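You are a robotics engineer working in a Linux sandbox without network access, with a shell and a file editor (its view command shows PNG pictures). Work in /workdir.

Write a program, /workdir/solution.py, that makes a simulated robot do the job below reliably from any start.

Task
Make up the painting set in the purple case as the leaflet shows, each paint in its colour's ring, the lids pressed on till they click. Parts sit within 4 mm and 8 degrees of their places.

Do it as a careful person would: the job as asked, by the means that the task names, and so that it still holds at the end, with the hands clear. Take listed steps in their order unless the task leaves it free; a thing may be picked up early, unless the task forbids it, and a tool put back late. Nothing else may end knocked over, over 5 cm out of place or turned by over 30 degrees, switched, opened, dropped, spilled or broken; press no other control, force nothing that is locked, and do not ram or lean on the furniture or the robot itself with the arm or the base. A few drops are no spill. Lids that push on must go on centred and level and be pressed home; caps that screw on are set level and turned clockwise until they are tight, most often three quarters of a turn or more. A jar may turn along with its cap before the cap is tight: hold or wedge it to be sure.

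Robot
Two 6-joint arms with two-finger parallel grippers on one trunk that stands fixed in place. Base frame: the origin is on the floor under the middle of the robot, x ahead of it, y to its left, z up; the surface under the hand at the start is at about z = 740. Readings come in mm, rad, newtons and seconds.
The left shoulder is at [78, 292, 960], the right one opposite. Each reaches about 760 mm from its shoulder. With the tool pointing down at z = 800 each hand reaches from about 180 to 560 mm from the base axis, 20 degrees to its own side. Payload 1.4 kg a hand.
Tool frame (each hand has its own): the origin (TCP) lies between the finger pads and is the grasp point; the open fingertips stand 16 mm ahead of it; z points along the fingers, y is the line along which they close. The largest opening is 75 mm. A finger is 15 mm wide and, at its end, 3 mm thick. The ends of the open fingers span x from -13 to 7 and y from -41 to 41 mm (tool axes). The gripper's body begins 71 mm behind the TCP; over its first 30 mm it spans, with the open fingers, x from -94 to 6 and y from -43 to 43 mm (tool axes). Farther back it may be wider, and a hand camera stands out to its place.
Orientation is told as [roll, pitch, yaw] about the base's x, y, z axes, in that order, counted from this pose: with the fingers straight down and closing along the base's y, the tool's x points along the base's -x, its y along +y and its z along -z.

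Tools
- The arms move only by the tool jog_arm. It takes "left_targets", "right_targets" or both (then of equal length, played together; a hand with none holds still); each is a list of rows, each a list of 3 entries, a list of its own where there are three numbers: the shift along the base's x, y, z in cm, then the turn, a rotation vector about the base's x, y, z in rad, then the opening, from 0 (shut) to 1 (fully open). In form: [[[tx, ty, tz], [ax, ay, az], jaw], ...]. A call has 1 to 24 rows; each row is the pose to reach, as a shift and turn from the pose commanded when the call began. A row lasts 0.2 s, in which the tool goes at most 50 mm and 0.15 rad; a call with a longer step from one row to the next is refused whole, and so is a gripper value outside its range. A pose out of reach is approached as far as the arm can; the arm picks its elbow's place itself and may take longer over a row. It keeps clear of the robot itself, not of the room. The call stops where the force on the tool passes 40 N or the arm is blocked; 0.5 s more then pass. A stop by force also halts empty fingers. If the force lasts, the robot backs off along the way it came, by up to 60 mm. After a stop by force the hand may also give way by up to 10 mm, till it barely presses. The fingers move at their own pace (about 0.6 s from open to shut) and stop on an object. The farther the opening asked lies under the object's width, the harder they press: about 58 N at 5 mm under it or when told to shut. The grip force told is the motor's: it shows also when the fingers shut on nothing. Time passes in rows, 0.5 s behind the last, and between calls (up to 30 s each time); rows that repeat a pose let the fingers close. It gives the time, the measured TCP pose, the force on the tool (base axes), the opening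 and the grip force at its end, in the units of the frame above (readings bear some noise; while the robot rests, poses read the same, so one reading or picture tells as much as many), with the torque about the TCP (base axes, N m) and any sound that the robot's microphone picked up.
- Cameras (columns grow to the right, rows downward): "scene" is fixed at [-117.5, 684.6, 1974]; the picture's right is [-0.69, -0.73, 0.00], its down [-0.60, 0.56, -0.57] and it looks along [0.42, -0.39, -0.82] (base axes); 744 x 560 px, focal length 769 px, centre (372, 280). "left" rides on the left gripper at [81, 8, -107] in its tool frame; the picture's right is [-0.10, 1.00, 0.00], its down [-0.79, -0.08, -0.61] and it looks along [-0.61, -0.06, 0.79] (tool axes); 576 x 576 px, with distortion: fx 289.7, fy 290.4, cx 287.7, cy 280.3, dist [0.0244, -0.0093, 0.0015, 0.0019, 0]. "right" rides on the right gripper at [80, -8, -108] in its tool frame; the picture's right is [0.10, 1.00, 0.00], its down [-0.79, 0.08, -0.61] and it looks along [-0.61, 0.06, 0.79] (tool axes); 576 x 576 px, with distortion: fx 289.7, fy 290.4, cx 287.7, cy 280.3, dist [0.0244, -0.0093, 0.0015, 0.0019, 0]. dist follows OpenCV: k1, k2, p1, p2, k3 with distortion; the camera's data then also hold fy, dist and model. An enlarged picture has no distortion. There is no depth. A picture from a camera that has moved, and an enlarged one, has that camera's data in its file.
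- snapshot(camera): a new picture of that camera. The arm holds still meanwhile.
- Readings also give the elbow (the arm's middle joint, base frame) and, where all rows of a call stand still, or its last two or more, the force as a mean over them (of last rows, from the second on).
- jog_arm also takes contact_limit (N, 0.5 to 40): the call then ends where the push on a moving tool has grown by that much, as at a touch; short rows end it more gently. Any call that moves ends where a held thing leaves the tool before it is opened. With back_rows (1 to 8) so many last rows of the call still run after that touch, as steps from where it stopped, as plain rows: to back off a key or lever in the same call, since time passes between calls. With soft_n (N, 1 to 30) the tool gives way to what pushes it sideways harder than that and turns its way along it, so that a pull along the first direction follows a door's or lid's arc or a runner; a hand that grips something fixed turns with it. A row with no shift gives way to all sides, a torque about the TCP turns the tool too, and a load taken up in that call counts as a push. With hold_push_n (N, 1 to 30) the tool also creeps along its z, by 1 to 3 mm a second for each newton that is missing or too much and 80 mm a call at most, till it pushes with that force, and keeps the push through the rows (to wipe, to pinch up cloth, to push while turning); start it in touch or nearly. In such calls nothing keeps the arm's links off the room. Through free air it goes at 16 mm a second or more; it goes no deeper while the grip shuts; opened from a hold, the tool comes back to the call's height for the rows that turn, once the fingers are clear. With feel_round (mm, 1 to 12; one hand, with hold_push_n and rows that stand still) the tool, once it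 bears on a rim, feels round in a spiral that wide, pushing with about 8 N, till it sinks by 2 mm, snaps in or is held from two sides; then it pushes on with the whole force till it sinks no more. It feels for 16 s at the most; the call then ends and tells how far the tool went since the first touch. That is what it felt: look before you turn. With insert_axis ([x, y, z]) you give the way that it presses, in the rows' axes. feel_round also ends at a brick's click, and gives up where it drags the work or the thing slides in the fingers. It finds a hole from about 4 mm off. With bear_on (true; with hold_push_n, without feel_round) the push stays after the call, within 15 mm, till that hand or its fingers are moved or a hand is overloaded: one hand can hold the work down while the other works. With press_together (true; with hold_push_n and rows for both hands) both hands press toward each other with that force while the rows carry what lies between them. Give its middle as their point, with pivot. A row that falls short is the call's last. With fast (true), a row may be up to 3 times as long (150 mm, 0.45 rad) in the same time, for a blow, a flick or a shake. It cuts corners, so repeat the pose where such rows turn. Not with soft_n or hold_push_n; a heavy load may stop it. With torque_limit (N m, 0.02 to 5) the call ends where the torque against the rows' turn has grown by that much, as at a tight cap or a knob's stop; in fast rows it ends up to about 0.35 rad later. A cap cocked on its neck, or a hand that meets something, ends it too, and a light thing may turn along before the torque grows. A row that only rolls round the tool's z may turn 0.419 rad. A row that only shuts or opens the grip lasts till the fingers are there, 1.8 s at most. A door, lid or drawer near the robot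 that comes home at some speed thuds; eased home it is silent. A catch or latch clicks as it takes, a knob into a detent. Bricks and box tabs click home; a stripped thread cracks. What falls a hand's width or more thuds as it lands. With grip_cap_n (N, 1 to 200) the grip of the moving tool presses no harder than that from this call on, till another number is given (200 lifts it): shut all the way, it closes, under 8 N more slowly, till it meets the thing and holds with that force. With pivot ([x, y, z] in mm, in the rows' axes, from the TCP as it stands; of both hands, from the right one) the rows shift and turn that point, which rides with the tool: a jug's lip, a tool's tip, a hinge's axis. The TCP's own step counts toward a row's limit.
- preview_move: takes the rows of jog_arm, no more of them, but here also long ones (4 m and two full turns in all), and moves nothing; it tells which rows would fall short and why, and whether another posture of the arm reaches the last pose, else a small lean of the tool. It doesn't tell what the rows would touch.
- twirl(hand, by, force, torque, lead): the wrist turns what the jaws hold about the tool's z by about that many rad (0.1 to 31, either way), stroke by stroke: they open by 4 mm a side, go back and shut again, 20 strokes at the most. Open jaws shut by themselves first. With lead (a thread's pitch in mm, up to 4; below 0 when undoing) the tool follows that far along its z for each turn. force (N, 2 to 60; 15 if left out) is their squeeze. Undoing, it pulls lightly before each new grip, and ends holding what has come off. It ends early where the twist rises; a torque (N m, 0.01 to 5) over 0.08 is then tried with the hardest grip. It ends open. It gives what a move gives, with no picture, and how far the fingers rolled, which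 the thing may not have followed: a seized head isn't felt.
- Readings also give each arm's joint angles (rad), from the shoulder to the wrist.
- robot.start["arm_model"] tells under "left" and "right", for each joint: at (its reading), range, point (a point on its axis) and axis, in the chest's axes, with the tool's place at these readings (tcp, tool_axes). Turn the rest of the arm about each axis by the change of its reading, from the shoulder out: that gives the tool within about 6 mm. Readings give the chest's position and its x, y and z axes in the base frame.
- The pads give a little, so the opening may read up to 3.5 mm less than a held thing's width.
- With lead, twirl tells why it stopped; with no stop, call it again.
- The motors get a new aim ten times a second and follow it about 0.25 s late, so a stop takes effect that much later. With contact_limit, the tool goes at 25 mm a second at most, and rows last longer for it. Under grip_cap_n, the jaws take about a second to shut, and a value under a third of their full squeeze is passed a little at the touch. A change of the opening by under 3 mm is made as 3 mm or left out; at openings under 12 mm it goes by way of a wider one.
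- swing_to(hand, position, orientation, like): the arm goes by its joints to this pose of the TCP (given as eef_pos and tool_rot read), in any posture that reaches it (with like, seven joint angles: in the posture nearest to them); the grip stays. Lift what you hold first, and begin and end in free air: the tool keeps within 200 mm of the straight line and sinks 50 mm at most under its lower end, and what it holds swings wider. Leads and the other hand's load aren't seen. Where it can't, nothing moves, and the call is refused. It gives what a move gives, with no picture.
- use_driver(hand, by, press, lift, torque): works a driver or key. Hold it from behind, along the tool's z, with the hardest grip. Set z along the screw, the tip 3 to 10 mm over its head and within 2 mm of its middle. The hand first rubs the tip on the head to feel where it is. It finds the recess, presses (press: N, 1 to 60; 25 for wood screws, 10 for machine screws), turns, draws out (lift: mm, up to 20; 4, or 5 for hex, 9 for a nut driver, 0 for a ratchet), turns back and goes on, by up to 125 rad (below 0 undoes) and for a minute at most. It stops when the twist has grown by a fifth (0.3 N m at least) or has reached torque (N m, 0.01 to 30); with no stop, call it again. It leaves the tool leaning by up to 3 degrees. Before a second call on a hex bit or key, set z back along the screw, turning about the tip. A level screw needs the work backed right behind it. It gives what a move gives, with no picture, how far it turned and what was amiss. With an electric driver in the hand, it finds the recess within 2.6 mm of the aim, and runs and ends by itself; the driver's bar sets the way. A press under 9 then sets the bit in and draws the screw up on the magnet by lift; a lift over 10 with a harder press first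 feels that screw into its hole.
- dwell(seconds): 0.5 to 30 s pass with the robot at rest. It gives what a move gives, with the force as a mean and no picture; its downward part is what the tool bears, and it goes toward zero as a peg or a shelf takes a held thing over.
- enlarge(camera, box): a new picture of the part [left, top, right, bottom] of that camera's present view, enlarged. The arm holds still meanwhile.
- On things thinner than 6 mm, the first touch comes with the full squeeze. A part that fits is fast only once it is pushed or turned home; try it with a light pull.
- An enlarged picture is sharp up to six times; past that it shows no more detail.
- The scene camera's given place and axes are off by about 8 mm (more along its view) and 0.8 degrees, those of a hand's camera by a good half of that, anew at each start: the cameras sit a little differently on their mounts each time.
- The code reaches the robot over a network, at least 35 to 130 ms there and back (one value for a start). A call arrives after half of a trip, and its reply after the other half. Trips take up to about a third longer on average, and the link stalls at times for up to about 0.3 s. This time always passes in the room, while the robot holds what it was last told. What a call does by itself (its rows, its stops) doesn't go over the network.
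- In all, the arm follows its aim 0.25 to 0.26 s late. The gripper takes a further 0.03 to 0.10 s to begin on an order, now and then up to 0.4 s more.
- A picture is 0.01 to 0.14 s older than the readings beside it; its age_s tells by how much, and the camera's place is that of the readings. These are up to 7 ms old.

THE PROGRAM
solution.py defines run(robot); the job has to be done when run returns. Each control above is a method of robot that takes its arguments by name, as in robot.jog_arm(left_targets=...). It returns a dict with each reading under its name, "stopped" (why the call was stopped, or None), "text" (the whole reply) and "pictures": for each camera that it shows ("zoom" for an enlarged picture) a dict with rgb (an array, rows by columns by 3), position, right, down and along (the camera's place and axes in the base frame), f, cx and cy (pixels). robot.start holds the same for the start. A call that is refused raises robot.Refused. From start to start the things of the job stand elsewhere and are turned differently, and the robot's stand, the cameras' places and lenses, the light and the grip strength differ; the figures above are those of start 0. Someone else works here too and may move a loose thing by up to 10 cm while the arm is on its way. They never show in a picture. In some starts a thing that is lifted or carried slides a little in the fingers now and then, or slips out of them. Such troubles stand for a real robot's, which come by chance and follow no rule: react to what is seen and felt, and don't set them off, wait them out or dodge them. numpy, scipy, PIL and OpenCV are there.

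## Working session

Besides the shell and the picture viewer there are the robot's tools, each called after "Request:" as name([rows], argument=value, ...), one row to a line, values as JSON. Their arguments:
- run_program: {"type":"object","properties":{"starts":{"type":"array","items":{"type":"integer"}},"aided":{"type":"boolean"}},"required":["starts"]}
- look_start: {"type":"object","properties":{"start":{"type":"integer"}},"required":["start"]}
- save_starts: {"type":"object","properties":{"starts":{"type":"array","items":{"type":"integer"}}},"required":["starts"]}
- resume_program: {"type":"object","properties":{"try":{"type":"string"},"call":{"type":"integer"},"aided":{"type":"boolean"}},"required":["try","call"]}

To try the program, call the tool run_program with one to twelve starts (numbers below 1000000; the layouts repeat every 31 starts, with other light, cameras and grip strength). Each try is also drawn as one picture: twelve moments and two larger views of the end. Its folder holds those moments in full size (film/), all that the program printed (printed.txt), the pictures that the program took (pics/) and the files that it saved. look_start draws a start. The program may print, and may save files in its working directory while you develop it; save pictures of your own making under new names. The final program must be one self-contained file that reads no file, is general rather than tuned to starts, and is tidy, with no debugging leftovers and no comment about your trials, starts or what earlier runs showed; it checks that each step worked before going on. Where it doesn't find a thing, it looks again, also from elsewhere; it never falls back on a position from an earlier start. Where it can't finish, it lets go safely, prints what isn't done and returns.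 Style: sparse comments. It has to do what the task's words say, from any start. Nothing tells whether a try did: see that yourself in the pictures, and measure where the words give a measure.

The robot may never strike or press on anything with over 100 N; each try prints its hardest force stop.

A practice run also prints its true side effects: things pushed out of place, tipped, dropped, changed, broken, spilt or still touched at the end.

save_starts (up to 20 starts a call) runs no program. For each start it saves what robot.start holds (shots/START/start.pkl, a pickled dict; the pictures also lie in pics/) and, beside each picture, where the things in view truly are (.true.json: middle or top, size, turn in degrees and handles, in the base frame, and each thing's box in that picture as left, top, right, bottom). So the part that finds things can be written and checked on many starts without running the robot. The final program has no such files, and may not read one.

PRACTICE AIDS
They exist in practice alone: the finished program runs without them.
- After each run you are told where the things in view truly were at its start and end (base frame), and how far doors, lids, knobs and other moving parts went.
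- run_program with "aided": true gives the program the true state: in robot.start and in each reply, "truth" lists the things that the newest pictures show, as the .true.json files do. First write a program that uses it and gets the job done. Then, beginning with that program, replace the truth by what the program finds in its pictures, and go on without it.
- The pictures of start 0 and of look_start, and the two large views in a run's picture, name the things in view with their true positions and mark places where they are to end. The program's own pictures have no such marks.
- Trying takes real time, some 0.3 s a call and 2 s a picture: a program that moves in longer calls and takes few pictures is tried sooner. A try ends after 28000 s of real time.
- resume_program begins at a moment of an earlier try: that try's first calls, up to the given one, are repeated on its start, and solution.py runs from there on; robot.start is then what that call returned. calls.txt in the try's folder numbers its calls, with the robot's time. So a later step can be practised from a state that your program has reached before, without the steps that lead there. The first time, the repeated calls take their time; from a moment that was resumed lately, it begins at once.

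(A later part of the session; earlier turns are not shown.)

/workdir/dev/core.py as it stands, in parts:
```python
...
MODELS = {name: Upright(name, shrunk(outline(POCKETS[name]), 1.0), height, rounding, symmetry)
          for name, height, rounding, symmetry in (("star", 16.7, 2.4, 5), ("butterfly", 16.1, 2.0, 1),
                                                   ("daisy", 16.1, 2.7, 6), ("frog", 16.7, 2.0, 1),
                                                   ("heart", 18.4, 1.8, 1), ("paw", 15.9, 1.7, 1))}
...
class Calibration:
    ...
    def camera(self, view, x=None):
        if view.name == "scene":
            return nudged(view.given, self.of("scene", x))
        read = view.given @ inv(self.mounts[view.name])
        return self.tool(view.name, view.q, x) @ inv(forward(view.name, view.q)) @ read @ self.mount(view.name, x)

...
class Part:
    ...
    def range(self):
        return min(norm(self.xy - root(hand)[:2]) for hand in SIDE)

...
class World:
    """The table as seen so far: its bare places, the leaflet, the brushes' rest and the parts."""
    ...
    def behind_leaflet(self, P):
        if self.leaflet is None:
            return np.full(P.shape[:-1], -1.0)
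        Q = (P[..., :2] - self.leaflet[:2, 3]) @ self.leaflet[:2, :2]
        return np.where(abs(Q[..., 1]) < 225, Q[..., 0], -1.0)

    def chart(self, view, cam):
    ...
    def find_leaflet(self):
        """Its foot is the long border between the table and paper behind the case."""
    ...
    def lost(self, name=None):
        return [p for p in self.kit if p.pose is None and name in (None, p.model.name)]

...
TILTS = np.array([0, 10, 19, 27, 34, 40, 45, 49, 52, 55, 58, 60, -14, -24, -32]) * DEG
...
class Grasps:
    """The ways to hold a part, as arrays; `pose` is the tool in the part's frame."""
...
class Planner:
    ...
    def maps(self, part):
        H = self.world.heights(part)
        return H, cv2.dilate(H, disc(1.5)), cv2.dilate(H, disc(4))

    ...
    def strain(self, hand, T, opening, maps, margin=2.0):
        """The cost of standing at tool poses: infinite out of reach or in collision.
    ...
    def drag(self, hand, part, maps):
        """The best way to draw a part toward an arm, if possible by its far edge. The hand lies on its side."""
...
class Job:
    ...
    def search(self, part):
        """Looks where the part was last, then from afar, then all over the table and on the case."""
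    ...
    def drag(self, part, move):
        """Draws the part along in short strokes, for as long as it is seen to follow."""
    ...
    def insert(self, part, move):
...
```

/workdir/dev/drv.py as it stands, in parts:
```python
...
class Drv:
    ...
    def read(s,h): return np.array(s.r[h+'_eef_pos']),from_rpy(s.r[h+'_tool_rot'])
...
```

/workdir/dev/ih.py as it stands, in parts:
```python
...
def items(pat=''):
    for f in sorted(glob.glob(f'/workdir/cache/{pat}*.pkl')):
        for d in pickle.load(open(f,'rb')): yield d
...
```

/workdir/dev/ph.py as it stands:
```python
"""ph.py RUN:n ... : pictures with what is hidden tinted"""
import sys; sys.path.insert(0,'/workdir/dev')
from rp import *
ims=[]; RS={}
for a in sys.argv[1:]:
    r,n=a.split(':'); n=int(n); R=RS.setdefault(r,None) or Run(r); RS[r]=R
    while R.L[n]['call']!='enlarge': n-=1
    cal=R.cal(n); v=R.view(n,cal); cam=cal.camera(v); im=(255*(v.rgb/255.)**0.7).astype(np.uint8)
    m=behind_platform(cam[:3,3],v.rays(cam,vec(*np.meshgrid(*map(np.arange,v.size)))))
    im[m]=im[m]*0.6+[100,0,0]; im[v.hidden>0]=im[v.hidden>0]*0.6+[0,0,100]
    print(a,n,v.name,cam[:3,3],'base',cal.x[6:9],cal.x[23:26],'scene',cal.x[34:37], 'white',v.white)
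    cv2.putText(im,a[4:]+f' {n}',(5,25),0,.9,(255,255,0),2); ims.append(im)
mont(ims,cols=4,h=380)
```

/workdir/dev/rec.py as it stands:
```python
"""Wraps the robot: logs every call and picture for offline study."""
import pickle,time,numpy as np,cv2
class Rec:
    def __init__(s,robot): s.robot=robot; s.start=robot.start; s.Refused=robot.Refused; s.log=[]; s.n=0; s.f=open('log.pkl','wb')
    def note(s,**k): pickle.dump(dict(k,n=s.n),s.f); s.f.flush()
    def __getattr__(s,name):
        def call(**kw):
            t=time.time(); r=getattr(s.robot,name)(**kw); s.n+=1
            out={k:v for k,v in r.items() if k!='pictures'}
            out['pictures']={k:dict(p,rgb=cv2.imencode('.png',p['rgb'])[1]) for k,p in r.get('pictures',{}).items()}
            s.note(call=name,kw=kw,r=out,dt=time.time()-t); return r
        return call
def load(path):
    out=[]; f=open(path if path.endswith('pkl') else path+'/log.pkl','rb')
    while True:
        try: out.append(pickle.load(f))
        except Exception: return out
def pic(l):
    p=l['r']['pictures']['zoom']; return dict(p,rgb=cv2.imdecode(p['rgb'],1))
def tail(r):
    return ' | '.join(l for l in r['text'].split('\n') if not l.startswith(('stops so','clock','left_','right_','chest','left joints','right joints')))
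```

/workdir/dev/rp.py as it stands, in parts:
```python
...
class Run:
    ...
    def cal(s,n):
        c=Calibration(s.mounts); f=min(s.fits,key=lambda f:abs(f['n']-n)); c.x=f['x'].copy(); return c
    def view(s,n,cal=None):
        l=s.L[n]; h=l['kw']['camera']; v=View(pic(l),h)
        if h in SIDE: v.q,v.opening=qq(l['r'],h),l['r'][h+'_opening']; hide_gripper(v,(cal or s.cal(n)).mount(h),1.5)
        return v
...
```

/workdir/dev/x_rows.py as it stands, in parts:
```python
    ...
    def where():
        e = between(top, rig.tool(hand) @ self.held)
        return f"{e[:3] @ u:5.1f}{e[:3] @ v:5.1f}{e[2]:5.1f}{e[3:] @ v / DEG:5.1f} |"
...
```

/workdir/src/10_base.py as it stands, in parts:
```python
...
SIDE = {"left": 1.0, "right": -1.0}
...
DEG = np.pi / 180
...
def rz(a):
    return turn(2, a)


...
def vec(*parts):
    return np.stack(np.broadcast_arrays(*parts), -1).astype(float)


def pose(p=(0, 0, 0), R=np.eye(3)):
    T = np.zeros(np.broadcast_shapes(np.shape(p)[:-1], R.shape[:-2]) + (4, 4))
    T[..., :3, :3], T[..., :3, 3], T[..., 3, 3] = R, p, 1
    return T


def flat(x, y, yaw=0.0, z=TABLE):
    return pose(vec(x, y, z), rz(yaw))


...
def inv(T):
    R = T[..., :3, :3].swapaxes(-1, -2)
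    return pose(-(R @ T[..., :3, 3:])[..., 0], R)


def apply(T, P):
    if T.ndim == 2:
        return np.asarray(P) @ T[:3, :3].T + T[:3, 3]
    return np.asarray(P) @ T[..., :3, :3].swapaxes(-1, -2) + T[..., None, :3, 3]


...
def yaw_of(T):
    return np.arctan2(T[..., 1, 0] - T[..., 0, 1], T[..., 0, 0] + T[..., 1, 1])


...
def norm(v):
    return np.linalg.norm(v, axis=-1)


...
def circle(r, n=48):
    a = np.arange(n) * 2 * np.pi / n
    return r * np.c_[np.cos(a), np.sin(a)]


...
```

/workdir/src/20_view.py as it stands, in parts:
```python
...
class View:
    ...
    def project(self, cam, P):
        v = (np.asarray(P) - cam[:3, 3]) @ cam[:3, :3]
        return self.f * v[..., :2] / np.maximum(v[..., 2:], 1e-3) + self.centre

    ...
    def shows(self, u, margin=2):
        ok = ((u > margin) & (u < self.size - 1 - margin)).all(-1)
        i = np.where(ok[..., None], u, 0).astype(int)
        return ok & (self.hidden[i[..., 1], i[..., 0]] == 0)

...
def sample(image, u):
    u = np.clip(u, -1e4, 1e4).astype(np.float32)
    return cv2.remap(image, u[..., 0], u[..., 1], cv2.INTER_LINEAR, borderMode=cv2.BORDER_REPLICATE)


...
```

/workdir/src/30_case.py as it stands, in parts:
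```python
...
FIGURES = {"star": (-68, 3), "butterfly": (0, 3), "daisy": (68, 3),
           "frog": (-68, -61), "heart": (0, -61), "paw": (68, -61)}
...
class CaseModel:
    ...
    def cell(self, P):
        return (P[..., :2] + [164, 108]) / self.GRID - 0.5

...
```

View /tmp/m.png

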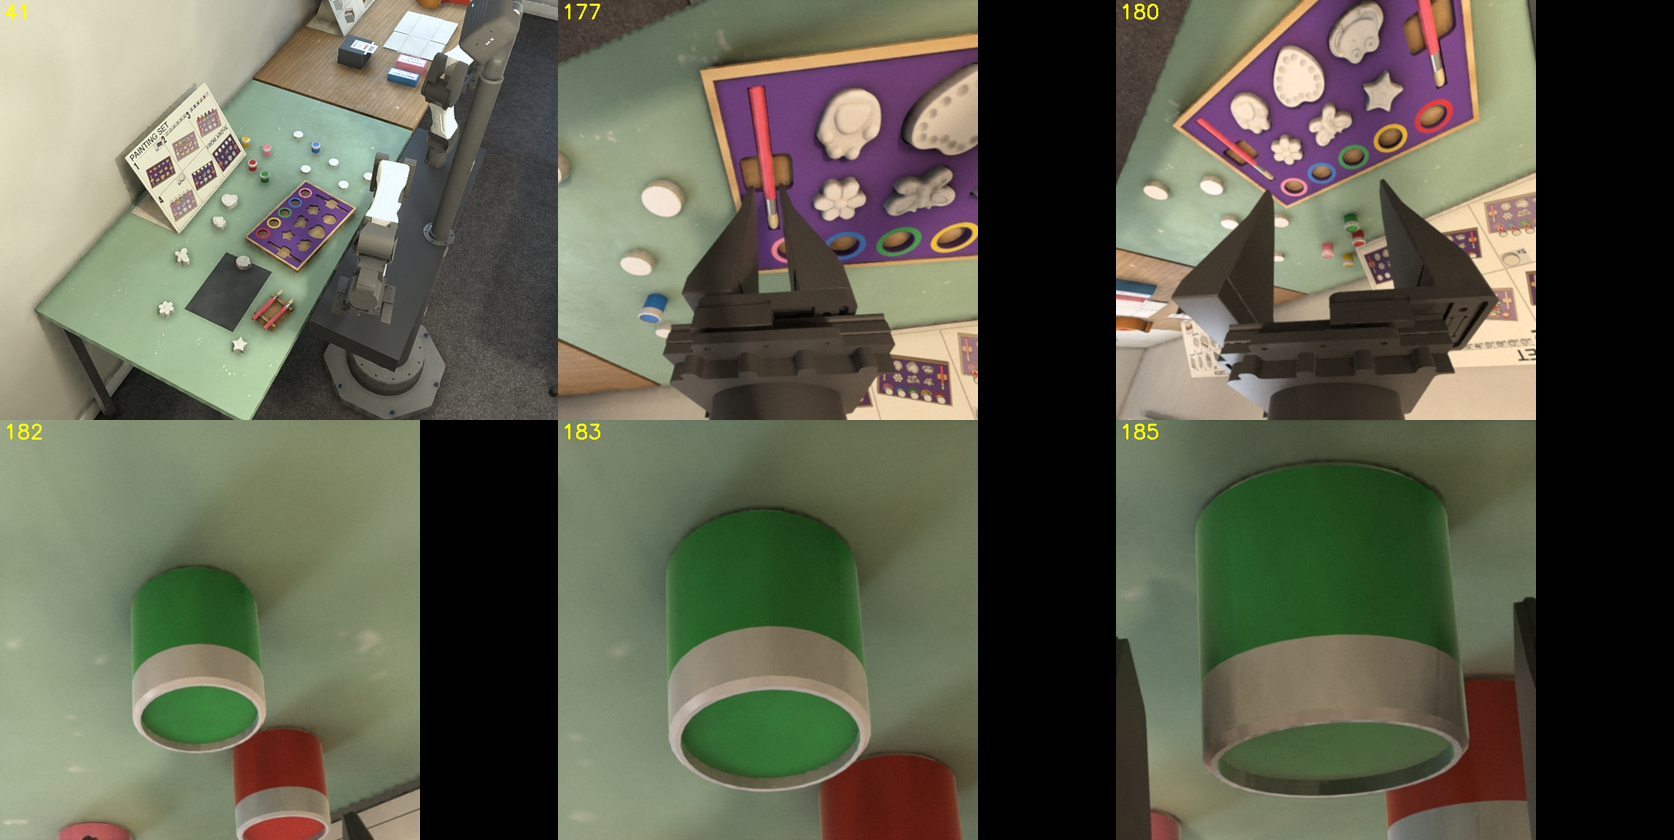

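```bash
cd /workdir && cat > dev/n154.py <<'E'
import sys; sys.path.insert(0,'dev')
from rp import *
R=Run('041_start154'); cal=R.cal(330); W=World(cal)
for n in range(31,42):
    if R.L[n]['call']=='enlarge':
        v=R.view(n,cal); W.chart(v,cal.camera(v))
W.find_leaflet(); print('leaflet',W.leaflet[:2,3],yaw_of(W.leaflet)/DEG)
print('base',cal.x[6:9],cal.x[23:26], 'offs',cal.x[17:23]/DEG, 'case',cal.x[40:42],cal.x[42]/DEG)
part=W.lost('yellow')[0]; part.pose=flat(708.5,-190.3,0,740)
print('behind',W.behind_leaflet(part.pose[:3,3]), (part.xy-W.leaflet[:2,3])@W.leaflet[:2,:2])
P=Planner(W); maps=P.maps(part); g=Grasps(part.model)
Z=np.zeros_like(maps[0])
for h in SIDE:
    T=part.pose@g.pose
    c=P.strain(h,T,g.opening,(Z,Z,Z)); c2=P.strain(h,T,g.opening,maps)
    print(h,'grasp free',c.min(),'with',c2.min(), 'drag free',P.drag(h,part,(Z,Z,Z)).cost,'with',P.drag(h,part,maps).cost)
    for i in np.flatnonzero(np.isfinite(c)): print('  ',g.heading[i]*10,round(TILTS[g.tilt[i]]/DEG),round(c[i],1),round(c2[i],1))
im=np.dstack([W.green*120,W.pale*120,maps[0].clip(0,40)*6]).astype(np.uint8)
cv2.circle(im,tuple(W.cell(part.xy).astype(int)),7,(0,255,255),-1)
cv2.imwrite('/tmp/m.png',im)
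E
python3 dev/n154.py; python3 - <<'E'
import json,glob
for t in json.load(open('/workdir/shots/30/pics/000_scene.true.json')) if glob.glob('/workdir/shots/30/pics/000_scene.true.json') else []: print(t)
E
ls shots/30 shots/30/*
```

```text
leaflet [688.  56.] 0.0
base [ 2.1  0.7 -0.8] [-2.1  0.9 -3.4] offs [ 0.2  0.7 -0.5  0.   0.8 -0.1] case [360.3  62.9] -100.5298324830631
behind -1.0 [  20.5 -246.3]
left grasp free inf with inf drag free inf with inf
right grasp free 1.202581370790153 with 8.511353226306277 drag free 1.202581370790153 with 1.202581370790153
   0 40 6.3 inf
   10 40 4.9 inf
   0 45 1.2 inf
   10 45 1.2 inf
   20 45 1.2 inf
   30 45 1.6 inf
   340 45 5.7 inf
   350 45 1.5 inf
   0 49 1.7 inf
   10 49 1.7 inf
   20 49 1.7 inf
   30 49 1.7 inf
   40 49 2.0 inf
   340 49 1.9 inf
   350 49 1.7 inf
   0 52 2.1 inf
   10 52 2.1 inf
   20 52 2.1 inf
   30 52 2.1 inf
   40 52 2.1 inf
   50 52 5.8 8.5
   330 52 4.6 inf
   340 52 2.1 inf
   350 52 2.1 inf
   0 55 2.7 inf
   10 55 2.7 inf
   20 55 2.7 inf
   30 55 2.7 inf
   40 55 2.7 inf
   50 55 3.4 inf
   330 55 3.0 inf
   340 55 2.7 inf
   350 55 2.7 inf
   0 58 5.1 inf
   10 58 5.1 inf
   20 58 5.1 inf
   30 58 5.1 inf
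   40 58 5.1 inf
   50 58 5.1 inf
   330 58 5.1 inf
   340 58 5.1 inf
   350 58 5.1 inf
time_s
things
shots/30/start.pkl

shots/30:
pics
start.pkl

shots/30/pics:
000_left.json
000_left.png
000_left.true.json
000_right.json
000_right.png
000_right.true.json
000_scene.json
000_scene.png
000_scene.true.json
```

View /tmp/m.png

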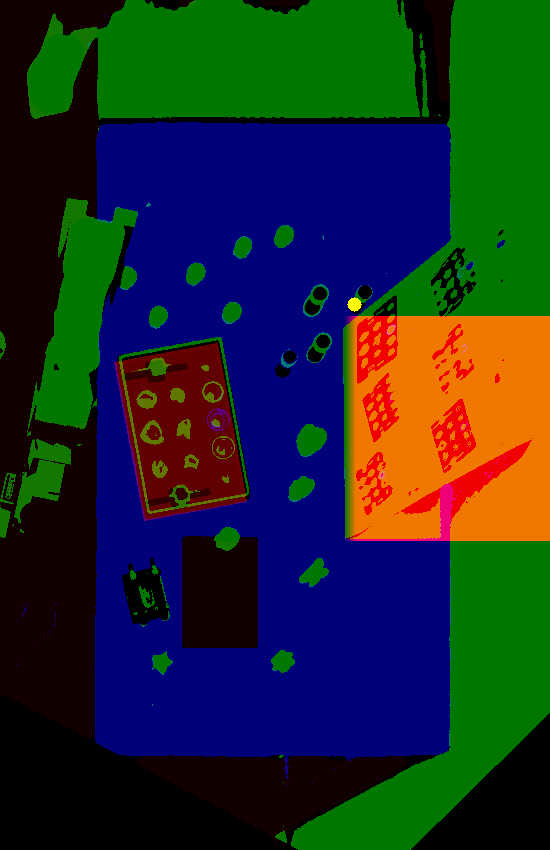

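```bash
cd /workdir && cat dev/tr.py; python3 -c "
import json
j=json.load(open('shots/30/pics/000_scene.true.json'))
print([t['name'] for t in j['things']])"; for b in 036 037 038 039 040 041; do echo == $b $(ls -d runs/${b}_* | wc -l); grep -H "SETBACK" runs/${b}_*/notes.txt | grep "fingers" | cut -c6-100 | awk -F/ '{print $1, $2}' | sed 's/notes.txt://' | awk '!s[$1]++'; done
```

```text
"""tr.py RUN: changes in the true state along an aided run"""
import sys; sys.path.insert(0,'/workdir/dev')
from rec import *; import glob
d=glob.glob('/workdir/runs/'+sys.argv[1]+'*')[0]; seen={}
for l in load(d):
    for t in l.get('r',{}).get('truth') or []:
        k=t['name']; v=tuple(t['centre'])+(t['yaw'],)
        if len(sys.argv)>2 and not any(a in k for a in sys.argv[2:]): continue
        if v not in seen.setdefault(k,[]):
            if seen[k]: print(l['n'],k,v,{a:b for a,b in t.items() if a not in('name','centre','yaw','box','size')})
            seen[k].append(v)
['painting set case', 'chunky plaster star', 'chunky plaster butterfly', 'chunky plaster daisy', 'chunky plaster frog', 'chunky plaster heart', 'chunky plaster paw', 'red paint pot', 'yellow paint pot', 'green paint pot', 'blue paint pot', 'pink paint pot', 'chunky paint brush', 'chunky paint brush', 'paint pot lid', 'paint pot lid']
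== 036 1
== 037 12
037_start24 [190] SETBACK brush it is not between the fingers
037_start57 [81] SETBACK paw the fingers missed it
037_start59 [480] SETBACK green the fingers sit too low on it
037_start67 [101] SETBACK butterfly the fingers missed it
== 038 1
== 039 12
039_start100 [131] SETBACK butterfly the fingers missed it
039_start98 [69] SETBACK butterfly the fingers missed it
== 040 12
040_start128 [56] SETBACK butterfly the fingers missed it
== 041 12grep: runs/036_*/notes.txt: No such file or directory
```

```bash
cd /workdir && cat > dev/slips.py <<'E'
"""slips.py PREFIX...: how things lay after a loss"""
import sys; sys.path.insert(0,'/workdir/dev')
from rec import *; import glob,os
for pre in sys.argv[1:]:
  for d in sorted(glob.glob('/workdir/runs/'+pre+'*')):
    if not os.path.exists(d+'/log.pkl'): continue
    try: L=[l for l in load(d) if 'call' in l]
    except Exception as e: continue
    for i,l in enumerate(L):
        s=l['r'].get('stopped')
        if s and ('left' in s or 'slip' in s or 'held' in s):
            h='left' if 'left_targets' in l['kw'] or l['kw'].get('hand')=='left' else 'right'
            print(os.path.basename(d),l['n'],s[:60],l['r'].get(h+'_eef_pos'),[x for x in l['r']['text'].split('\n') if 'heard' in x])
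E
python3 dev/slips.py 03 04 2>&1 | cut -c1-220; grep -h SETBACK runs/04[01]*/notes.txt | sed 's/\[[0-9]*\] SETBACK [a-z]* //' | sort | uniq -c | sort -rn
```

```text
030_start41 134 stopped in row 21 (left hand): the held thing left the tool; [623.8, 115.9, 768.8] []
030_start41 198 stopped in row 5 (left hand): the held thing left the tool;  [339.0, 296.2, 804.3] []
030_start41 231 stopped in row 9 (left hand): the held thing left the tool;  [502.1, 171.9, 800.7] []
030_start52 129 stopped in row 12 (left hand): the held thing left the tool; [429.6, 38.1, 814.0] []
030_start57 125 stopped in row 18 (left hand): the held thing left the tool; [472.7, 54.0, 809.6] []
037_start39 119 stopped in row 16 (left hand): the held thing left the tool; [522.6, 53.8, 804.3] []
037_start59 107 stopped in row 9 (left hand): the held thing left the tool;  [472.8, 265.5, 799.1] []
037_start69 130 stopped in row 24 (right hand): the held thing left the tool [511.4, 21.7, 813.7] []
037_start72 90 stopped in row 21 (left hand): the held thing left the tool; [633.2, 112.7, 771.8] []
039_start103 106 stopped in row 9 (left hand): the held thing left the tool;  [620.4, 390.6, 780.9] []
039_start103 188 stopped in row 12 (left hand): the held thing left the tool; [610.3, 179.4, 759.0] []
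039_start103 210 stopped in row 5 (left hand): the held thing left the tool;  [621.5, 165.2, 782.3] []
039_start103 227 stopped in row 5 (left hand): the held thing left the tool;  [621.7, 166.1, 793.3] []
040_start110 91 stopped in row 11 (left hand): the held thing left the tool; [640.8, 313.7, 813.8] []
040_start125 117 stopped in row 4 (left hand): the held thing left the tool;  [390.9, 441.3, 801.6] []
041_start140 49 stopped in row 6 (left hand): the held thing left the tool;  [720.3, 215.1, 802.6] []
041_start155 179 stopped in row 16 (left hand): the held thing left the tool; [604.0, 151.2, 790.7] []
041_start159 307 stopped in row 13 (right hand): the held thing left the tool [586.9, -56.3, 826.0] []
     11 it does not go home
      5 it is not where it was
      4 there is no way to take it
      4 it was not found
      3 stopped in row 12 (right hand)
      3 stopped in row 11 (right hand)
      1 the fingers missed it
      1 stopped in row 6 (left hand): 
      1 stopped in row 4 (left hand): 
      1 stopped in row 16 (left hand):
      1 stopped in row 13 (right hand)
      1 stopped in row 11 (left hand):
```

```bash
cd /workdir && cat > dev/slips.py <<'E'
"""slips.py PREFIX...: how things lay after a loss"""
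import sys; sys.path.insert(0,'/workdir/dev')
from rec import *; import glob,os,re
for pre in sys.argv[1:]:
  for d in sorted(glob.glob('/workdir/runs/'+pre+'*')):
    if not os.path.exists(d+'/log.pkl'): continue
    try: L=[l for l in load(d) if 'call' in l]
    except Exception as e: continue
    notes=open(d+'/notes.txt').read() if os.path.exists(d+'/notes.txt') else ''
    for i,l in enumerate(L):
        s=l['r'].get('stopped')
        if s and ('left the' in s):
            h='left' if 'left_targets' in l['kw'] or l['kw'].get('hand')=='left' else 'right'
            p=np.array(l['r'].get(h+'_eef_pos'))
            m=re.search(r'\[(%d|%d)\] SETBACK (\w+)'%(l['n'],l['n']+1),notes); name=m and m.group(2)
            g=[int(x) for x in re.findall(r'\[(\d+)\] gripped',notes) if int(x)<l['n']]
            print(os.path.basename(d),l['n'],name,p,'calls since grip',l['n']-g[-1] if g else None,'dt',round(l['r']['clock']-[x for x in L if x['n']==g[-1]][0]['r']['clock'],1) if g else None, 'rows',len(l['kw'].get(h+'_targets',[])), s[11:18])
            for k in L[i:i+14]:
                ts=[t for t in k['r'].get('truth') or [] if name and name in t['name'] and np.linalg.norm(np.array(t['centre'][:2])-p[:2])<130]
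                if ts: print('      ',k['n'],[(t['centre'],t['tilt']) for t in ts]); break
E
python3 dev/slips.py 02 03 04 2>&1 | cut -c1-220
```

```text
022_start10 129 star [629.1 118.3 761. ] calls since grip 14 dt 30.1 rows 18 row 10 
       129 [([632.0, 99.0, 765.0], 2)]
024_start0 85 star [519.3 147.7 787.6] calls since grip 14 dt 30.5 rows 13 row 5 (
       85 [([541.0, 127.0, 765.0], 0)]
024_start10 150 heart [343.8 295.3 801.9] calls since grip 2 dt 2.3 rows 20 row 5 (
       150 [([302.0, 316.0, 749.0], 0)]
024_start17 73 star [531.4 201.6 784.4] calls since grip 6 dt 14.4 rows 18 row 9 (
       73 [([535.0, 196.0, 757.0], 0)]
024_start19 144 star [491.9 -21.4 776.7] calls since grip 5 dt 11.4 rows 18 row 17 
       144 [([488.0, -19.0, 757.0], 0)]
024_start19 172 star [481.  -21.2 775.2] calls since grip 6 dt 12.4 rows 18 row 18 
       172 [([496.0, -15.0, 757.0], 1)]
024_start23 95 star [678.  418.  790.2] calls since grip 12 dt 23.0 rows 2 row 2 (
       95 [([691.0, 408.0, 749.0], 1)]
024_start5 148 daisy [727.5 347.9 778.8] calls since grip 55 dt 109.5 rows 2 row 2 (
       148 [([732.0, 350.0, 749.0], 0)]
025_start10 256 x [500.5  37.1 787. ] calls since grip 2 dt 4.1 rows 22 row 9 (
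030_start41 134 star [623.8 115.9 768.8] calls since grip 10 dt 23.1 rows 21 row 21 
       134 [([626.0, 92.0, 774.0], 1)]
030_start41 198 heart [339.  296.2 804.3] calls since grip 2 dt 2.5 rows 20 row 5 (
       198 [([319.0, 312.0, 749.0], 0)]
030_start41 231 butterfly [502.1 171.9 800.7] calls since grip 2 dt 4.0 rows 19 row 9 (
       231 [([444.0, 225.0, 749.0], 0)]
030_start52 129 heart [429.6  38.1 814. ] calls since grip 2 dt 3.8 rows 19 row 12 
       129 [([412.0, 47.0, 765.0], 0)]
030_start57 125 heart [472.7  54.  809.6] calls since grip 2 dt 6.4 rows 24 row 18 
       125 [([507.0, 66.0, 749.0], 0)]
037_start39 119 butterfly [522.6  53.8 804.3] calls since grip 2 dt 5.4 rows 21 row 16 
       119 [([522.0, 78.0, 766.0], 5)]
037_start59 107 daisy [472.8 265.5 799.1] calls since grip 2 dt 4.3 rows 24 row 9 (
       107 [([515.0, 319.0, 749.0], 0)]
037_start69 130 butterfly [511.4  21.7 813.7] calls since grip 2 dt 7.9 rows 24 row 24 
       130 [([502.0, 32.0, 776.0], 0)]
037_start72 90 star [633.2 112.7 771.8] calls since grip 28 dt 54.8 rows 21 row 21 
       90 [([627.0, 93.0, 768.0], 1)]
039_start103 106 star [620.4 390.6 780.9] calls since grip 2 dt 3.6 rows 24 row 9 (
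       106 [([603.0, 462.0, 752.0], 0)]
039_start103 188 frog [610.3 179.4 759. ] calls since grip 6 dt 12.1 rows 21 row 12 
       188 [([633.0, 154.0, 765.0], 0)]
039_start103 210 frog [621.5 165.2 782.3] calls since grip 2 dt 3.4 rows 19 row 5 (
       210 [([626.0, 151.0, 765.0], 0)]
039_start103 227 frog [621.7 166.1 793.3] calls since grip 2 dt 3.5 rows 24 row 5 (
       227 [([626.0, 168.0, 764.0], 18)]
040_start110 91 heart [640.8 313.7 813.8] calls since grip 2 dt 3.7 rows 24 row 11 
       91 [([657.0, 332.0, 749.0], 0)]
040_start125 117 paw [390.9 441.3 801.6] calls since grip 2 dt 3.1 rows 24 row 4 (
       117 [([379.0, 445.0, 749.0], 0)]
041_start140 49 paw [720.3 215.1 802.6] calls since grip 2 dt 3.7 rows 24 row 6 (
       49 [([743.0, 237.0, 749.0], 0)]
041_start155 179 daisy [604.  151.2 790.7] calls since grip 2 dt 5.5 rows 24 row 16 
       179 [([635.0, 182.0, 760.0], 43)]
041_start159 307 lid [586.9 -56.3 826. ] calls since grip 2 dt 4.6 rows 22 row 13 
       307 [([593.0, 16.0, 775.0], 0), ([579.0, -119.0, 746.0], 180)]
```

```bash
cd /workdir && sed -n '/\[179\]/,/\[200\]/p' runs/041_start155/notes.txt | cut -c1-150 | head -30; sed -n '/\[307\]/,/\[325\]/p' runs/041_start159/notes.txt | cut -c1-150 | head -30; python3 dev/ph.py 041_start155:182 041_start155:183 041_start155:186 041_start155:187 041_start159:311 041_start159:313 041_start159:316 041_start159:303
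```

```text
[179] STOP est position: [0.0, -0.0, 960.1]
chest axes: [[1.0, 0.0, 0.0], [0.0, 1.0, 0.0], [0.0, 0.0, 1.0]]
stopped in row 16 (left hand): the held thing left the tool; the commanded pose is now the measured one
[180] SETBACK daisy stopped in row 16 (left hand):
[184] closer star [625.1 183.2 755.3] 0.76 None
[184] scan left lost ['daisy']
[184] seated daisy [-0.  0. -0.] [-0. -0. -0.] 0.02 1.00 -0.81
[185] closer daisy [616.4 183.6 763. ] 0.80 ('star', np.float64(0.6647520272991404))
[188] closer star [634.3 187.9 745.6] 0.79 None
[188] scan left lost ['daisy']
[188] seated daisy [-2.6  0.3 -0.4] [-0.5 -0.7 -0.2] 0.18 0.80 -0.76
[189] closer daisy [626.7 182.5 752.8] 0.84 None
[201] scan scene lost ['daisy']
[201] scan scene lost ['daisy']
[201] scan scene lost ['daisy']
[201] scan scene lost ['daisy']
[201] scan scene lost ['daisy']
[201] scan scene lost ['daisy']
[201] scan scene lost ['daisy']
[201] scan scene lost ['daisy']
[201] scan scene lost ['daisy']
[204] scan right lost ['daisy']
[204] seated daisy [0. 0. 0.] [0. 0. 0.] 0.00 0.00 0.00
[206] scan right lost ['daisy']
[206] seated daisy [0. 0. 0.] [0. 0. 0.] 0.00 0.00 0.00
[211] scan left lost ['daisy']
[211] seated daisy [0. 0. 0.] [0. 0. 0.] 0.00 0.00 0.00
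[213] scan left lost ['daisy']
[213] seated daisy [0. 0. 0.] [0. 0. 0.] 0.00 0.00 0.00
[218] scan right lost ['daisy']
[307] STOP st position: [-0.0, 0.0, 960.1]
chest axes: [[1.0, 0.0, 0.0], [0.0, 1.0, 0.0], [0.0, 0.0, 1.0]]
stopped in row 13 (right hand): the held thing left the tool; the commanded pose is now the measured one
[308] SETBACK lid stopped in row 13 (right hand)
[311] scan right lost ['lid']
[312] closer lid [ 578.  -119.9  741.3] 0.94 ('lid', np.float64(0.9961807765225946))
[312] PLAN lid [ 360.6 -243.1] right 27.00 pink 4.50
[314] lying lid [-2.6  1.2  3.4] 738.98 0.94 0.94 1.00
[315] lying lid [-0.  0.  0.] 739.02 0.92 0.93 1.00
[315] PLAN lid [ 358.  -241.9] right 27.00 pink 4.50
[317] confirm lid [ 0.2 -0.5 -0.1] [ 0.3 -0.1  0. ] 0.83 0.87 1.00
[317] around [ 2.2 -0.   0.6] 1.63 [-0.1 -0.3 -0.1] miss [2.  0.4 0.7] [-0.1 -0.2  1. ]
[318] gripped 34.30 34.97 25.30
[319] in hand [ 1.7 -1.6  0.6] [ 0.3 -0.1 -0. ] 0.98 0.95 2
[319] sides [inf 1.6]
[321] in hand [ 0.  0. -0.] [ 0. -0.  0.] 0.64 0.88 0
[322] case right 86 0.90
[322] poise [-0.2  3.5 -0.3] [-0.2  0.1  0.5] miss [0.2 0.6 0.2]
[322] confirm pink [ 0.7  0.4 -0.2] [ 0.1  0.2 -0. ] 0.91 0.91 0.71
[323] EDGE lid u [-0.9 -0.5] end [ 0.1 -0.2 -8.1] [-0.1 -0.1 -0.1]
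[323] PRESS 22
[326] case right 84 0.85
[326] seated lid [1.1 0.1 0.7] [ 0.4  0.2 -0. ] 0.98 1.00 1.00
[326] PLAN lid [ 606.2 -237.3] right 45.00 green 7.61
[328] lying lid [-2.5  3.5 -0.1] 737.98 0.97 0.97 1.00
[329] lying lid [ 0.1 -0.2 -0.2] 737.77 0.98 1.00 1.00
[329] PLAN lid [ 603.7 -234.1] right 45.00 green 7.61
[331] confirm lid [ 0.2 -1.9 -0. ] [ 0.4 -0.   0. ] 0.77 0.85 1.00
[331] around [ 2.  -0.5  0.6] 1.19 [-0.1  0.1  0.3] miss [1.8 1.4 0.6] [ 0.1 -1.1  0.7]
[332] gripped 34.30 34.97 21.00
041_start155:182 178 left [553.  275.5 780.2] base [-15.6  -1.4   1.8] [13.9  3.  -2.4] scene [ -2.3 -12.4   8.2] white [5.2 5.1 5. ]
041_start155:183 183 left [414.1 210.7 958.4] base [-15.6  -1.4   1.8] [13.9  3.  -2.4] scene [ -2.3 -12.4   8.2] white [5.4 5.3 5.2]
041_start155:186 185 left [414.1 210.7 958.5] base [-15.6  -1.4   1.8] [13.9  3.  -2.4] scene [ -2.3 -12.4   8.2] white [5.3 5.2 5.1]
041_start155:187 187 left [400.2  45.6 994.2] base [-15.6  -1.4   1.8] [13.9  3.  -2.4] scene [ -2.3 -12.4   8.2] white [5.3 5.2 5.1]
041_start159:311 311 right [ 411.  -147.1  959.3] base [1.4 4.  0.1] [ 1.7  2.1 -1.5] scene [ -3.8  -1.2 -14.4] white [5.3 5.3 5.3]
041_start159:313 312 right [ 411.  -147.1  959.3] base [1.4 4.  0.1] [ 1.7  2.1 -1.5] scene [ -3.8  -1.2 -14.4] white [5.2 5.2 5.2]
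041_start159:316 315 right [ 275.  -161.1  856. ] base [1.4 4.  0.1] [ 1.7  2.1 -1.5] scene [ -3.8  -1.2 -14.4] white [5.4 5.3 5.4]
041_start159:303 302 right [ 547.4 -395.2  797.5] base [1.4 4.  0.1] [ 1.7  2.1 -1.5] scene [ -3.8  -1.2 -14.4] white [5.3 5.2 5.2]
```

View /tmp/m.png

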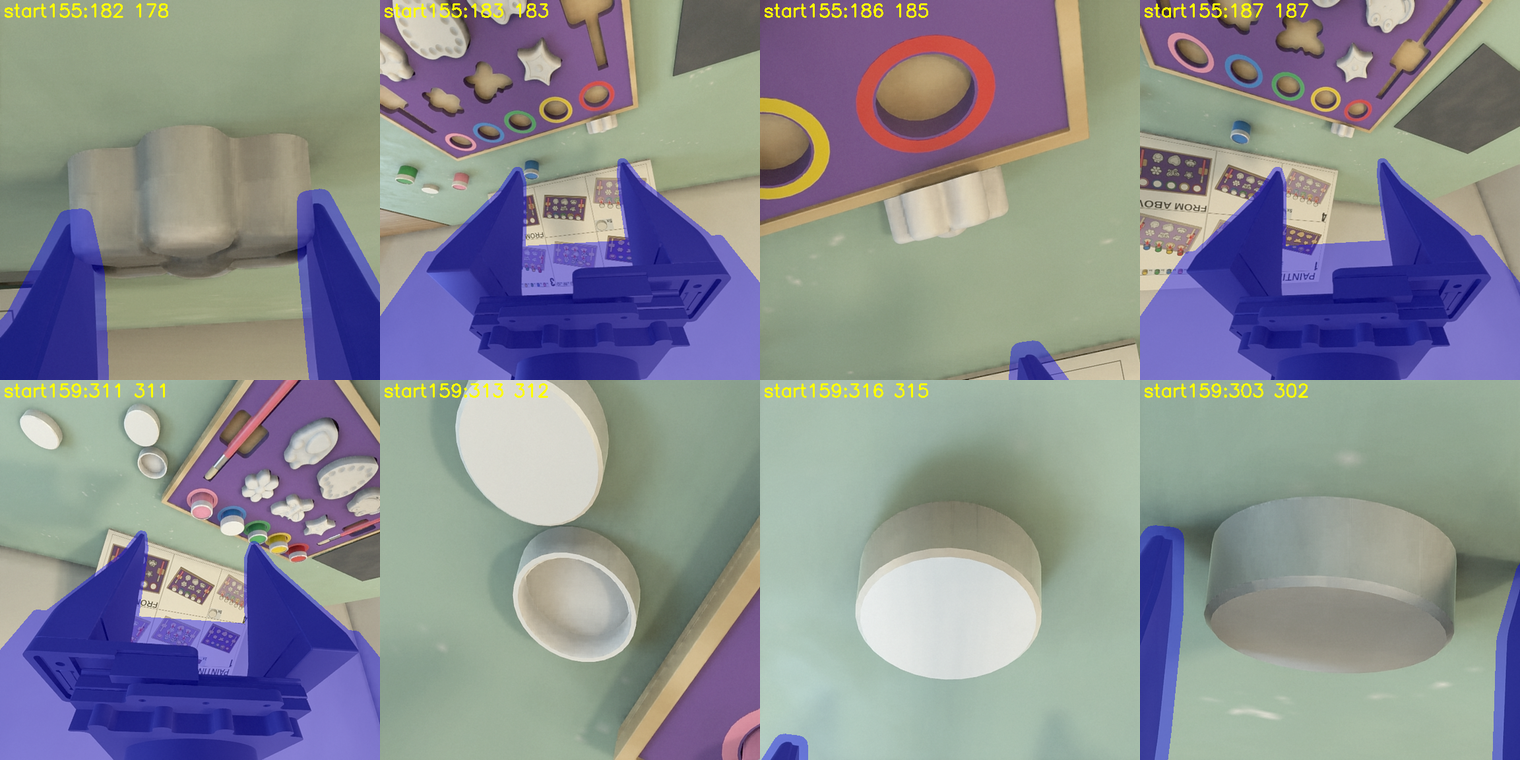

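```bash
cd /workdir && cat src/20_view.py | sed -n 1,151p; cat dev/rec.py | head -60
```

```text
def given_pose(picture):
    u, _, vt = np.linalg.svd(np.array([picture["right"], picture["down"], picture["along"]]).T)
    return pose(picture["position"], u @ vt)


class View:
    """An undistorted picture. Camera poses are given apart from it, as frame-from-camera."""

    def __init__(self, picture, name=None, white=(5.44, 5.42, 5.34)):
        self.name, self.rgb, self.given = name, picture["rgb"], given_pose(picture)
        self.f = picture["f"]
        self.centre = np.array([picture["cx"], picture["cy"]]) - 0.5
        self.size = np.array(self.rgb.shape[1::-1])
        self.smooth = cv2.GaussianBlur(self.rgb.astype(np.float32), (0, 0), 0.8)
        self.log = np.log(self.smooth + 10)
        self.hidden = np.zeros(self.rgb.shape[:2], np.uint8)
        self.white = white_of(self.log[::4, ::4], white)
        self.light = self.white.mean()

    def about(self, cam, P, radius):
        """A copy whose white has the tint of the light round a point."""
        view = copy.copy(self)
        u = self.project(cam, P + vec(*np.mgrid[-1:1:70j, -1:1:70j], 0) * radius)
        view.white = self.light + chroma(white_of(sample(self.log, u)[self.shows(u)], self.white))
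        return view

    def project(self, cam, P):
        v = (np.asarray(P) - cam[:3, 3]) @ cam[:3, :3]
        return self.f * v[..., :2] / np.maximum(v[..., 2:], 1e-3) + self.centre

    def rays(self, cam, u):
        u = np.asarray(u, float)
        return np.concatenate([(u - self.centre) / self.f, np.ones(u.shape[:-1] + (1,))], -1) @ cam[:3, :3].T

    def ground(self, cam, u, z):
        d = self.rays(cam, u)
        return cam[:3, 3] + d * (z - cam[2, 3]) / np.minimum(d[..., 2:], -1e-3)

    def plan_view(self, cam, z, low, high, step):
        """The log colours on a level grid (rows along y), where they show, and the grid's points."""
        X, Y = np.meshgrid(np.arange(low[0], high[0], step), np.arange(low[1], high[1], step))
        P = vec(X, Y, z)
        u = self.project(cam, P)
        return sample(self.log, u), self.shows(u), P

    def shows(self, u, margin=2):
        ok = ((u > margin) & (u < self.size - 1 - margin)).all(-1)
        i = np.where(ok[..., None], u, 0).astype(int)
        return ok & (self.hidden[i[..., 1], i[..., 0]] == 0)

    def hide(self, u, grow=0):
        hull = cv2.convexHull(np.clip(u, -9000, 9000).round().astype(np.int32))
        cv2.fillConvexPoly(self.hidden, hull, 1)
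        if grow:
            cv2.polylines(self.hidden, [hull], True, 1, int(2 * grow) + 1)

    def slopes(self, cam, P, n):
        """How far points move along the picture normals n per unit of their own shift."""
        v = (P - cam[:3, 3]) @ cam[:3, :3]
        g = np.c_[n, -(n * v[:, :2]).sum(1) / v[:, 2]] * self.f / v[:, 2:]
        return g @ cam[:3, :3].T

    def normals(self, cam, P, along, across):
        u = self.project(cam, P)
        t = unit(self.project(cam, P + 0.1 * along) - u)
        n = np.c_[t[:, 1], -t[:, 0]]
        side = ((self.project(cam, P + 0.1 * across) - u) * n).sum(1)
        return u, n * np.where(side < 0, -1, 1)[:, None]


def sample(image, u):
    u = np.clip(u, -1e4, 1e4).astype(np.float32)
    return cv2.remap(image, u[..., 0], u[..., 1], cv2.INTER_LINEAR, borderMode=cv2.BORDER_REPLICATE)


def peak(g, k):
    i = np.arange(len(k))
    k = np.clip(k, 1, g.shape[1] - 2)
    a, b, c = g[i, k - 1], g[i, k], g[i, k + 1]
    return k + np.clip(0.5 * (a - c) / np.minimum(a - 2 * b + c, -1e-9), -1, 1)


def scan(view, u, n, reach, measure):
    """Along each normal, the place where a measure of the log colour rises most.

    Gives its offset in pixels, its strength and the log colours before and behind it."""
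    s = np.arange(-reach - 3, reach + 3.1, 0.5)
    line, beside = u[:, None] + s[None, :, None] * n[:, None], 1.3 * n[:, None, ::-1] * [1, -1]
    values = sum(sample(view.smooth, line + k * beside) for k in (-1, 0, 1)) / 3
    logs = np.log(values + 10)
    level = measure(logs)
    step = (level[:, 6:] - level[:, :-6])[:, 3:-3]
    k = (step * (1 - 0.35 * (s[6:-6] / reach) ** 2)).argmax(1)
    i = np.arange(len(k))
    sharp = norm(values[:, 2:] - values[:, :-2])
    near = abs(np.arange(sharp.shape[1]) - (k + 5)[:, None]) <= 3
    at = peak(sharp, (sharp * near).argmax(1))
    return s[0] + 0.5 * (at + 1), step[i, k], logs[i, k], logs[i, k + 12]


def ridges(view, u, n, reach, most=4):
    """Along each normal, the offsets of the sharpest changes of colour, with weights from 0 to 1."""
    s = np.arange(-reach - 1, reach + 1.1, 0.5)
    line, beside = u[:, None] + s[None, :, None] * n[:, None], 1.3 * n[:, None, ::-1] * [1, -1]
    values = sum(sample(view.smooth, line + k * beside) for k in (-1, 0, 1)) / 3
    sharp = norm(values[:, 2:] - values[:, :-2])
    tops = np.pad((sharp[:, 1:-1] > sharp[:, 2:]) & (sharp[:, 1:-1] >= sharp[:, :-2]), ((0, 0), (1, 1))) * sharp
    order = np.argsort(-tops, 1)[:, :most]
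    strength = np.take_along_axis(tops, order, 1)
    offsets = s[0] + 0.5 * (vec(*[peak(sharp, k) for k in order.T]) + 1)
    return offsets, strength ** 2 / (strength ** 2 + 6 ** 2)


def chroma(logs):
    return logs - logs.mean(-1, keepdims=True)


def greenness(logs):
    return logs[..., 1] - (logs[..., 0] + logs[..., 2]) / 2


def table_green(logs):
    return (abs(greenness(logs) - 0.18) < 0.09) & (logs[..., 1] > logs[..., 0])


def white_of(logs, otherwise):
    """The log colour that white has in the light which falls on the table."""
    table = logs[table_green(logs) & (logs.mean(-1) > 4.3)]
    if len(table) < 1200:
        return np.array(otherwise)
    return np.percentile(table.mean(1), 65) + 0.28 + np.median(chroma(table), 0) + [0.07, -0.11, 0.04]


def purpleness(logs):
    return np.minimum(logs[..., 0], logs[..., 2]) - logs[..., 1]


def robust_step(J, r, prior, pull, scale):
    """One reweighted least-squares step for J x = r, with a prior that pulls toward x = pull."""
    w = 1 / (1 + (r / (4 * scale)) ** 2)
    for _ in range(5):
        H = J.T @ (J * w[:, None]) / scale ** 2
        x = np.linalg.solve(H + prior, J.T @ (w * r) / scale ** 2 + prior @ pull)
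        w = 1 / (1 + ((r - J @ x) / (1.5 * scale)) ** 2) ** 2
    return x, H, r - J @ x


def stiffness(mm, deg):
    return np.diag(1 / np.r_[np.broadcast_to(mm, 3), np.broadcast_to(deg, 3) * DEG] ** 2)
"""Wraps the robot: logs every call and picture for offline study."""
import pickle,time,numpy as np,cv2
class Rec:
    def __init__(s,robot): s.robot=robot; s.start=robot.start; s.Refused=robot.Refused; s.log=[]; s.n=0; s.f=open('log.pkl','wb')
    def note(s,**k): pickle.dump(dict(k,n=s.n),s.f); s.f.flush()
    def __getattr__(s,name):
        def call(**kw):
            t=time.time(); r=getattr(s.robot,name)(**kw); s.n+=1
            out={k:v for k,v in r.items() if k!='pictures'}
            out['pictures']={k:dict(p,rgb=cv2.imencode('.png',p['rgb'])[1]) for k,p in r.get('pictures',{}).items()}
            s.note(call=name,kw=kw,r=out,dt=time.time()-t); return r
        return call
def load(path):
    out=[]; f=open(path if path.endswith('pkl') else path+'/log.pkl','rb')
    while True:
        try: out.append(pickle.load(f))
        except Exception: return out
def pic(l):
    p=l['r']['pictures']['zoom']; return dict(p,rgb=cv2.imdecode(p['rgb'],1))
def tail(r):
    return ' | '.join(l for l in r['text'].split('\n') if not l.startswith(('stops so','clock','left_','right_','chest','left joints','right joints')))
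```

```bash
cd /workdir && cp -r src dev/src_041 && cat > dev/tx.py <<'E'
import sys; sys.path.insert(0,'dev')
from rp import *
import re,pickle
for name,m in MODELS.items():
    if name in FIGURES:
        best=[]
        for a in np.arange(0,180,1.0):
            Q=m.rim@rz(a*DEG)[:2,:2]; M=Q*[-1,1]
            best.append((norm(Q[:,None]-M).min(1).max(),a))
        print(name,sorted(best)[:3])
out=[]
for d in sorted(glob.glob('runs/04[01]_*')):
    R=Run(d[5:]); txt=open(d+'/notes.txt').read()
    ns={int(n) for n in re.findall(r'\[(\d+)\] lying',txt)}
    for f in R.fits:
        if f['n'] in ns and (f['name']=='lid' or f['name'] in FIGURES) and f['share']>0.5:
            v=R.view(f['n']); m=MODELS[f['name']]
            g=vec(*np.meshgrid(*[np.arange(-32,32,0.5)]*2),m.height)
            u=v.project(f['cam'],apply(f['pose'],g))
            out.append((d[5:],f['n'],f['name'],sample(v.log,u).mean(-1).astype(np.float32),v.shows(u),apply(inv(f['pose']),f['cam'][:3,3])))
pickle.dump(out,open('cache/tops.pkl','wb')); print(len(out))
E
time python3 dev/tx.py
```

```text
star [(np.float64(0.20599466164754912), np.float64(144.0)), (np.float64(0.45065033177825364), np.float64(72.0)), (np.float64(0.6231140554573511), np.float64(36.0))]
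butterfly [(np.float64(1.9649252108089486), np.float64(13.0)), (np.float64(2.1547317116208218), np.float64(12.0)), (np.float64(2.4383248547380845), np.float64(11.0))]
daisy [(np.float64(0.47005596805858046), np.float64(0.0)), (np.float64(0.5072810102887907), np.float64(90.0)), (np.float64(0.5178999343764209), np.float64(60.0))]
frog [(np.float64(0.8128561912220219), np.float64(2.0)), (np.float64(0.9797985711380863), np.float64(3.0)), (np.float64(1.054496203299076), np.float64(1.0))]
heart [(np.float64(1.6306743847786005), np.float64(164.0)), (np.float64(1.6400834456749076), np.float64(162.0)), (np.float64(1.6752890313806947), np.float64(163.0))]
paw [(np.float64(1.2039373905159352), np.float64(174.0)), (np.float64(1.319204516647965), np.float64(175.0)), (np.float64(1.3868223252900729), np.float64(176.0))]
586
real	0m45.839s
user	0m42.251s
sys	0m1.791s
```

```bash
cd /workdir && cat > dev/tx2.py <<'E'
import sys; sys.path.insert(0,'dev')
from rp import *
import pickle
D=pickle.load(open('cache/tops.pkl','rb')); res={}
g=vec(*np.meshgrid(*[np.arange(-32,32,0.5)]*2))
ims={}
for run,n,name,L,sh,eye in D:
    m=MODELS[name]; dep=sample(m.depth,g/m.GRID+159.5)
    inside=(dep>(1.8 if name=='lid' else 3.5))&sh
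    w=inside.astype(np.float32)
    bl=lambda s:cv2.GaussianBlur(L*w,(0,0),s)/(cv2.GaussianBlur(w,(0,0),s)+1e-6)
    t=np.sqrt(((bl(1)-bl(4))[inside]**2).mean()) if inside.sum()>100 else np.nan
    res.setdefault(name,[]).append((t,run,n,eye[2]/norm(eye),inside.sum())); ims[run,n]=np.where(inside,(L-np.median(L[dep>2]))*300+128,0).clip(0,255).astype(np.uint8)
rows=[]
for name,v in res.items():
    v=sorted(x for x in v if np.isfinite(x[0])); t=np.array([x[0] for x in v]); print(name,len(v),(np.percentile(t,[0,2,10,50,90,98,100])*1000).round(1))
    if name=='lid':
        for x in v[-34:]: print('   ',round(x[0]*1000,1),x[1:3],round(x[3],2))
    k=np.linspace(0,len(v)-1,6).astype(int)
    rows.append(np.hstack([ims[x[1],x[2]] for x in v[:3]+[v[i] for i in k[1:-1]]+v[-5:]]))
cv2.imwrite('/tmp/m.png',np.vstack(rows))
E
python3 dev/tx2.py
```

```text
star 54 [ 9.9 11.9 17.  25.7 34.2 38.4 41.2]
butterfly 64 [22.  23.7 27.  36.7 49.  64.8 69.6]
heart 52 [15.  16.4 18.2 26.4 30.9 32.8 33.3]
paw 52 [17.  17.4 19.3 24.7 37.1 42.1 42.7]
frog 50 [21.7 21.9 24.4 39.6 48.1 53.5 57.7]
daisy 48 [21.  22.9 25.9 36.5 44.3 50.6 55. ]
lid 266 [ 0.6  1.1  1.7  3.4 13.2 52.1 55.1]
    9.2 ('041_start146', 344) 0.89
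    9.3 ('040_start110', 300) 0.76
    9.3 ('040_start126', 302) 0.61
    10.0 ('040_start110', 301) 0.76
    12.0 ('040_start110', 285) 0.77
    12.6 ('040_start110', 286) 0.77
    13.1 ('040_start125', 310) 0.9
    13.3 ('041_start144', 330) 0.89
    13.7 ('040_start125', 311) 0.9
    14.0 ('041_start144', 331) 0.89
    36.6 ('041_start159', 379) 0.78
    37.5 ('041_start159', 380) 0.77
    37.7 ('041_start159', 449) 0.77
    38.1 ('041_start159', 594) 0.77
    38.9 ('041_start159', 450) 0.77
    39.1 ('041_start159', 595) 0.77
    40.0 ('041_start159', 838) 0.76
    41.8 ('041_start159', 839) 0.76
    47.8 ('041_start159', 641) 0.76
    48.7 ('041_start159', 362) 0.51
    49.2 ('041_start159', 642) 0.76
    49.3 ('041_start159', 688) 0.96
    49.4 ('041_start159', 738) 0.96
    49.9 ('041_start159', 363) 0.51
    50.1 ('041_start159', 739) 0.96
    50.5 ('041_start159', 788) 0.76
    50.6 ('041_start159', 689) 0.96
    51.9 ('041_start159', 496) 0.76
    52.2 ('041_start159', 789) 0.76
    52.5 ('041_start159', 544) 0.76
    53.2 ('041_start159', 497) 0.75
    53.5 ('041_start159', 545) 0.76
    53.7 ('041_start159', 397) 0.75
    55.1 ('041_start159', 398) 0.75
```

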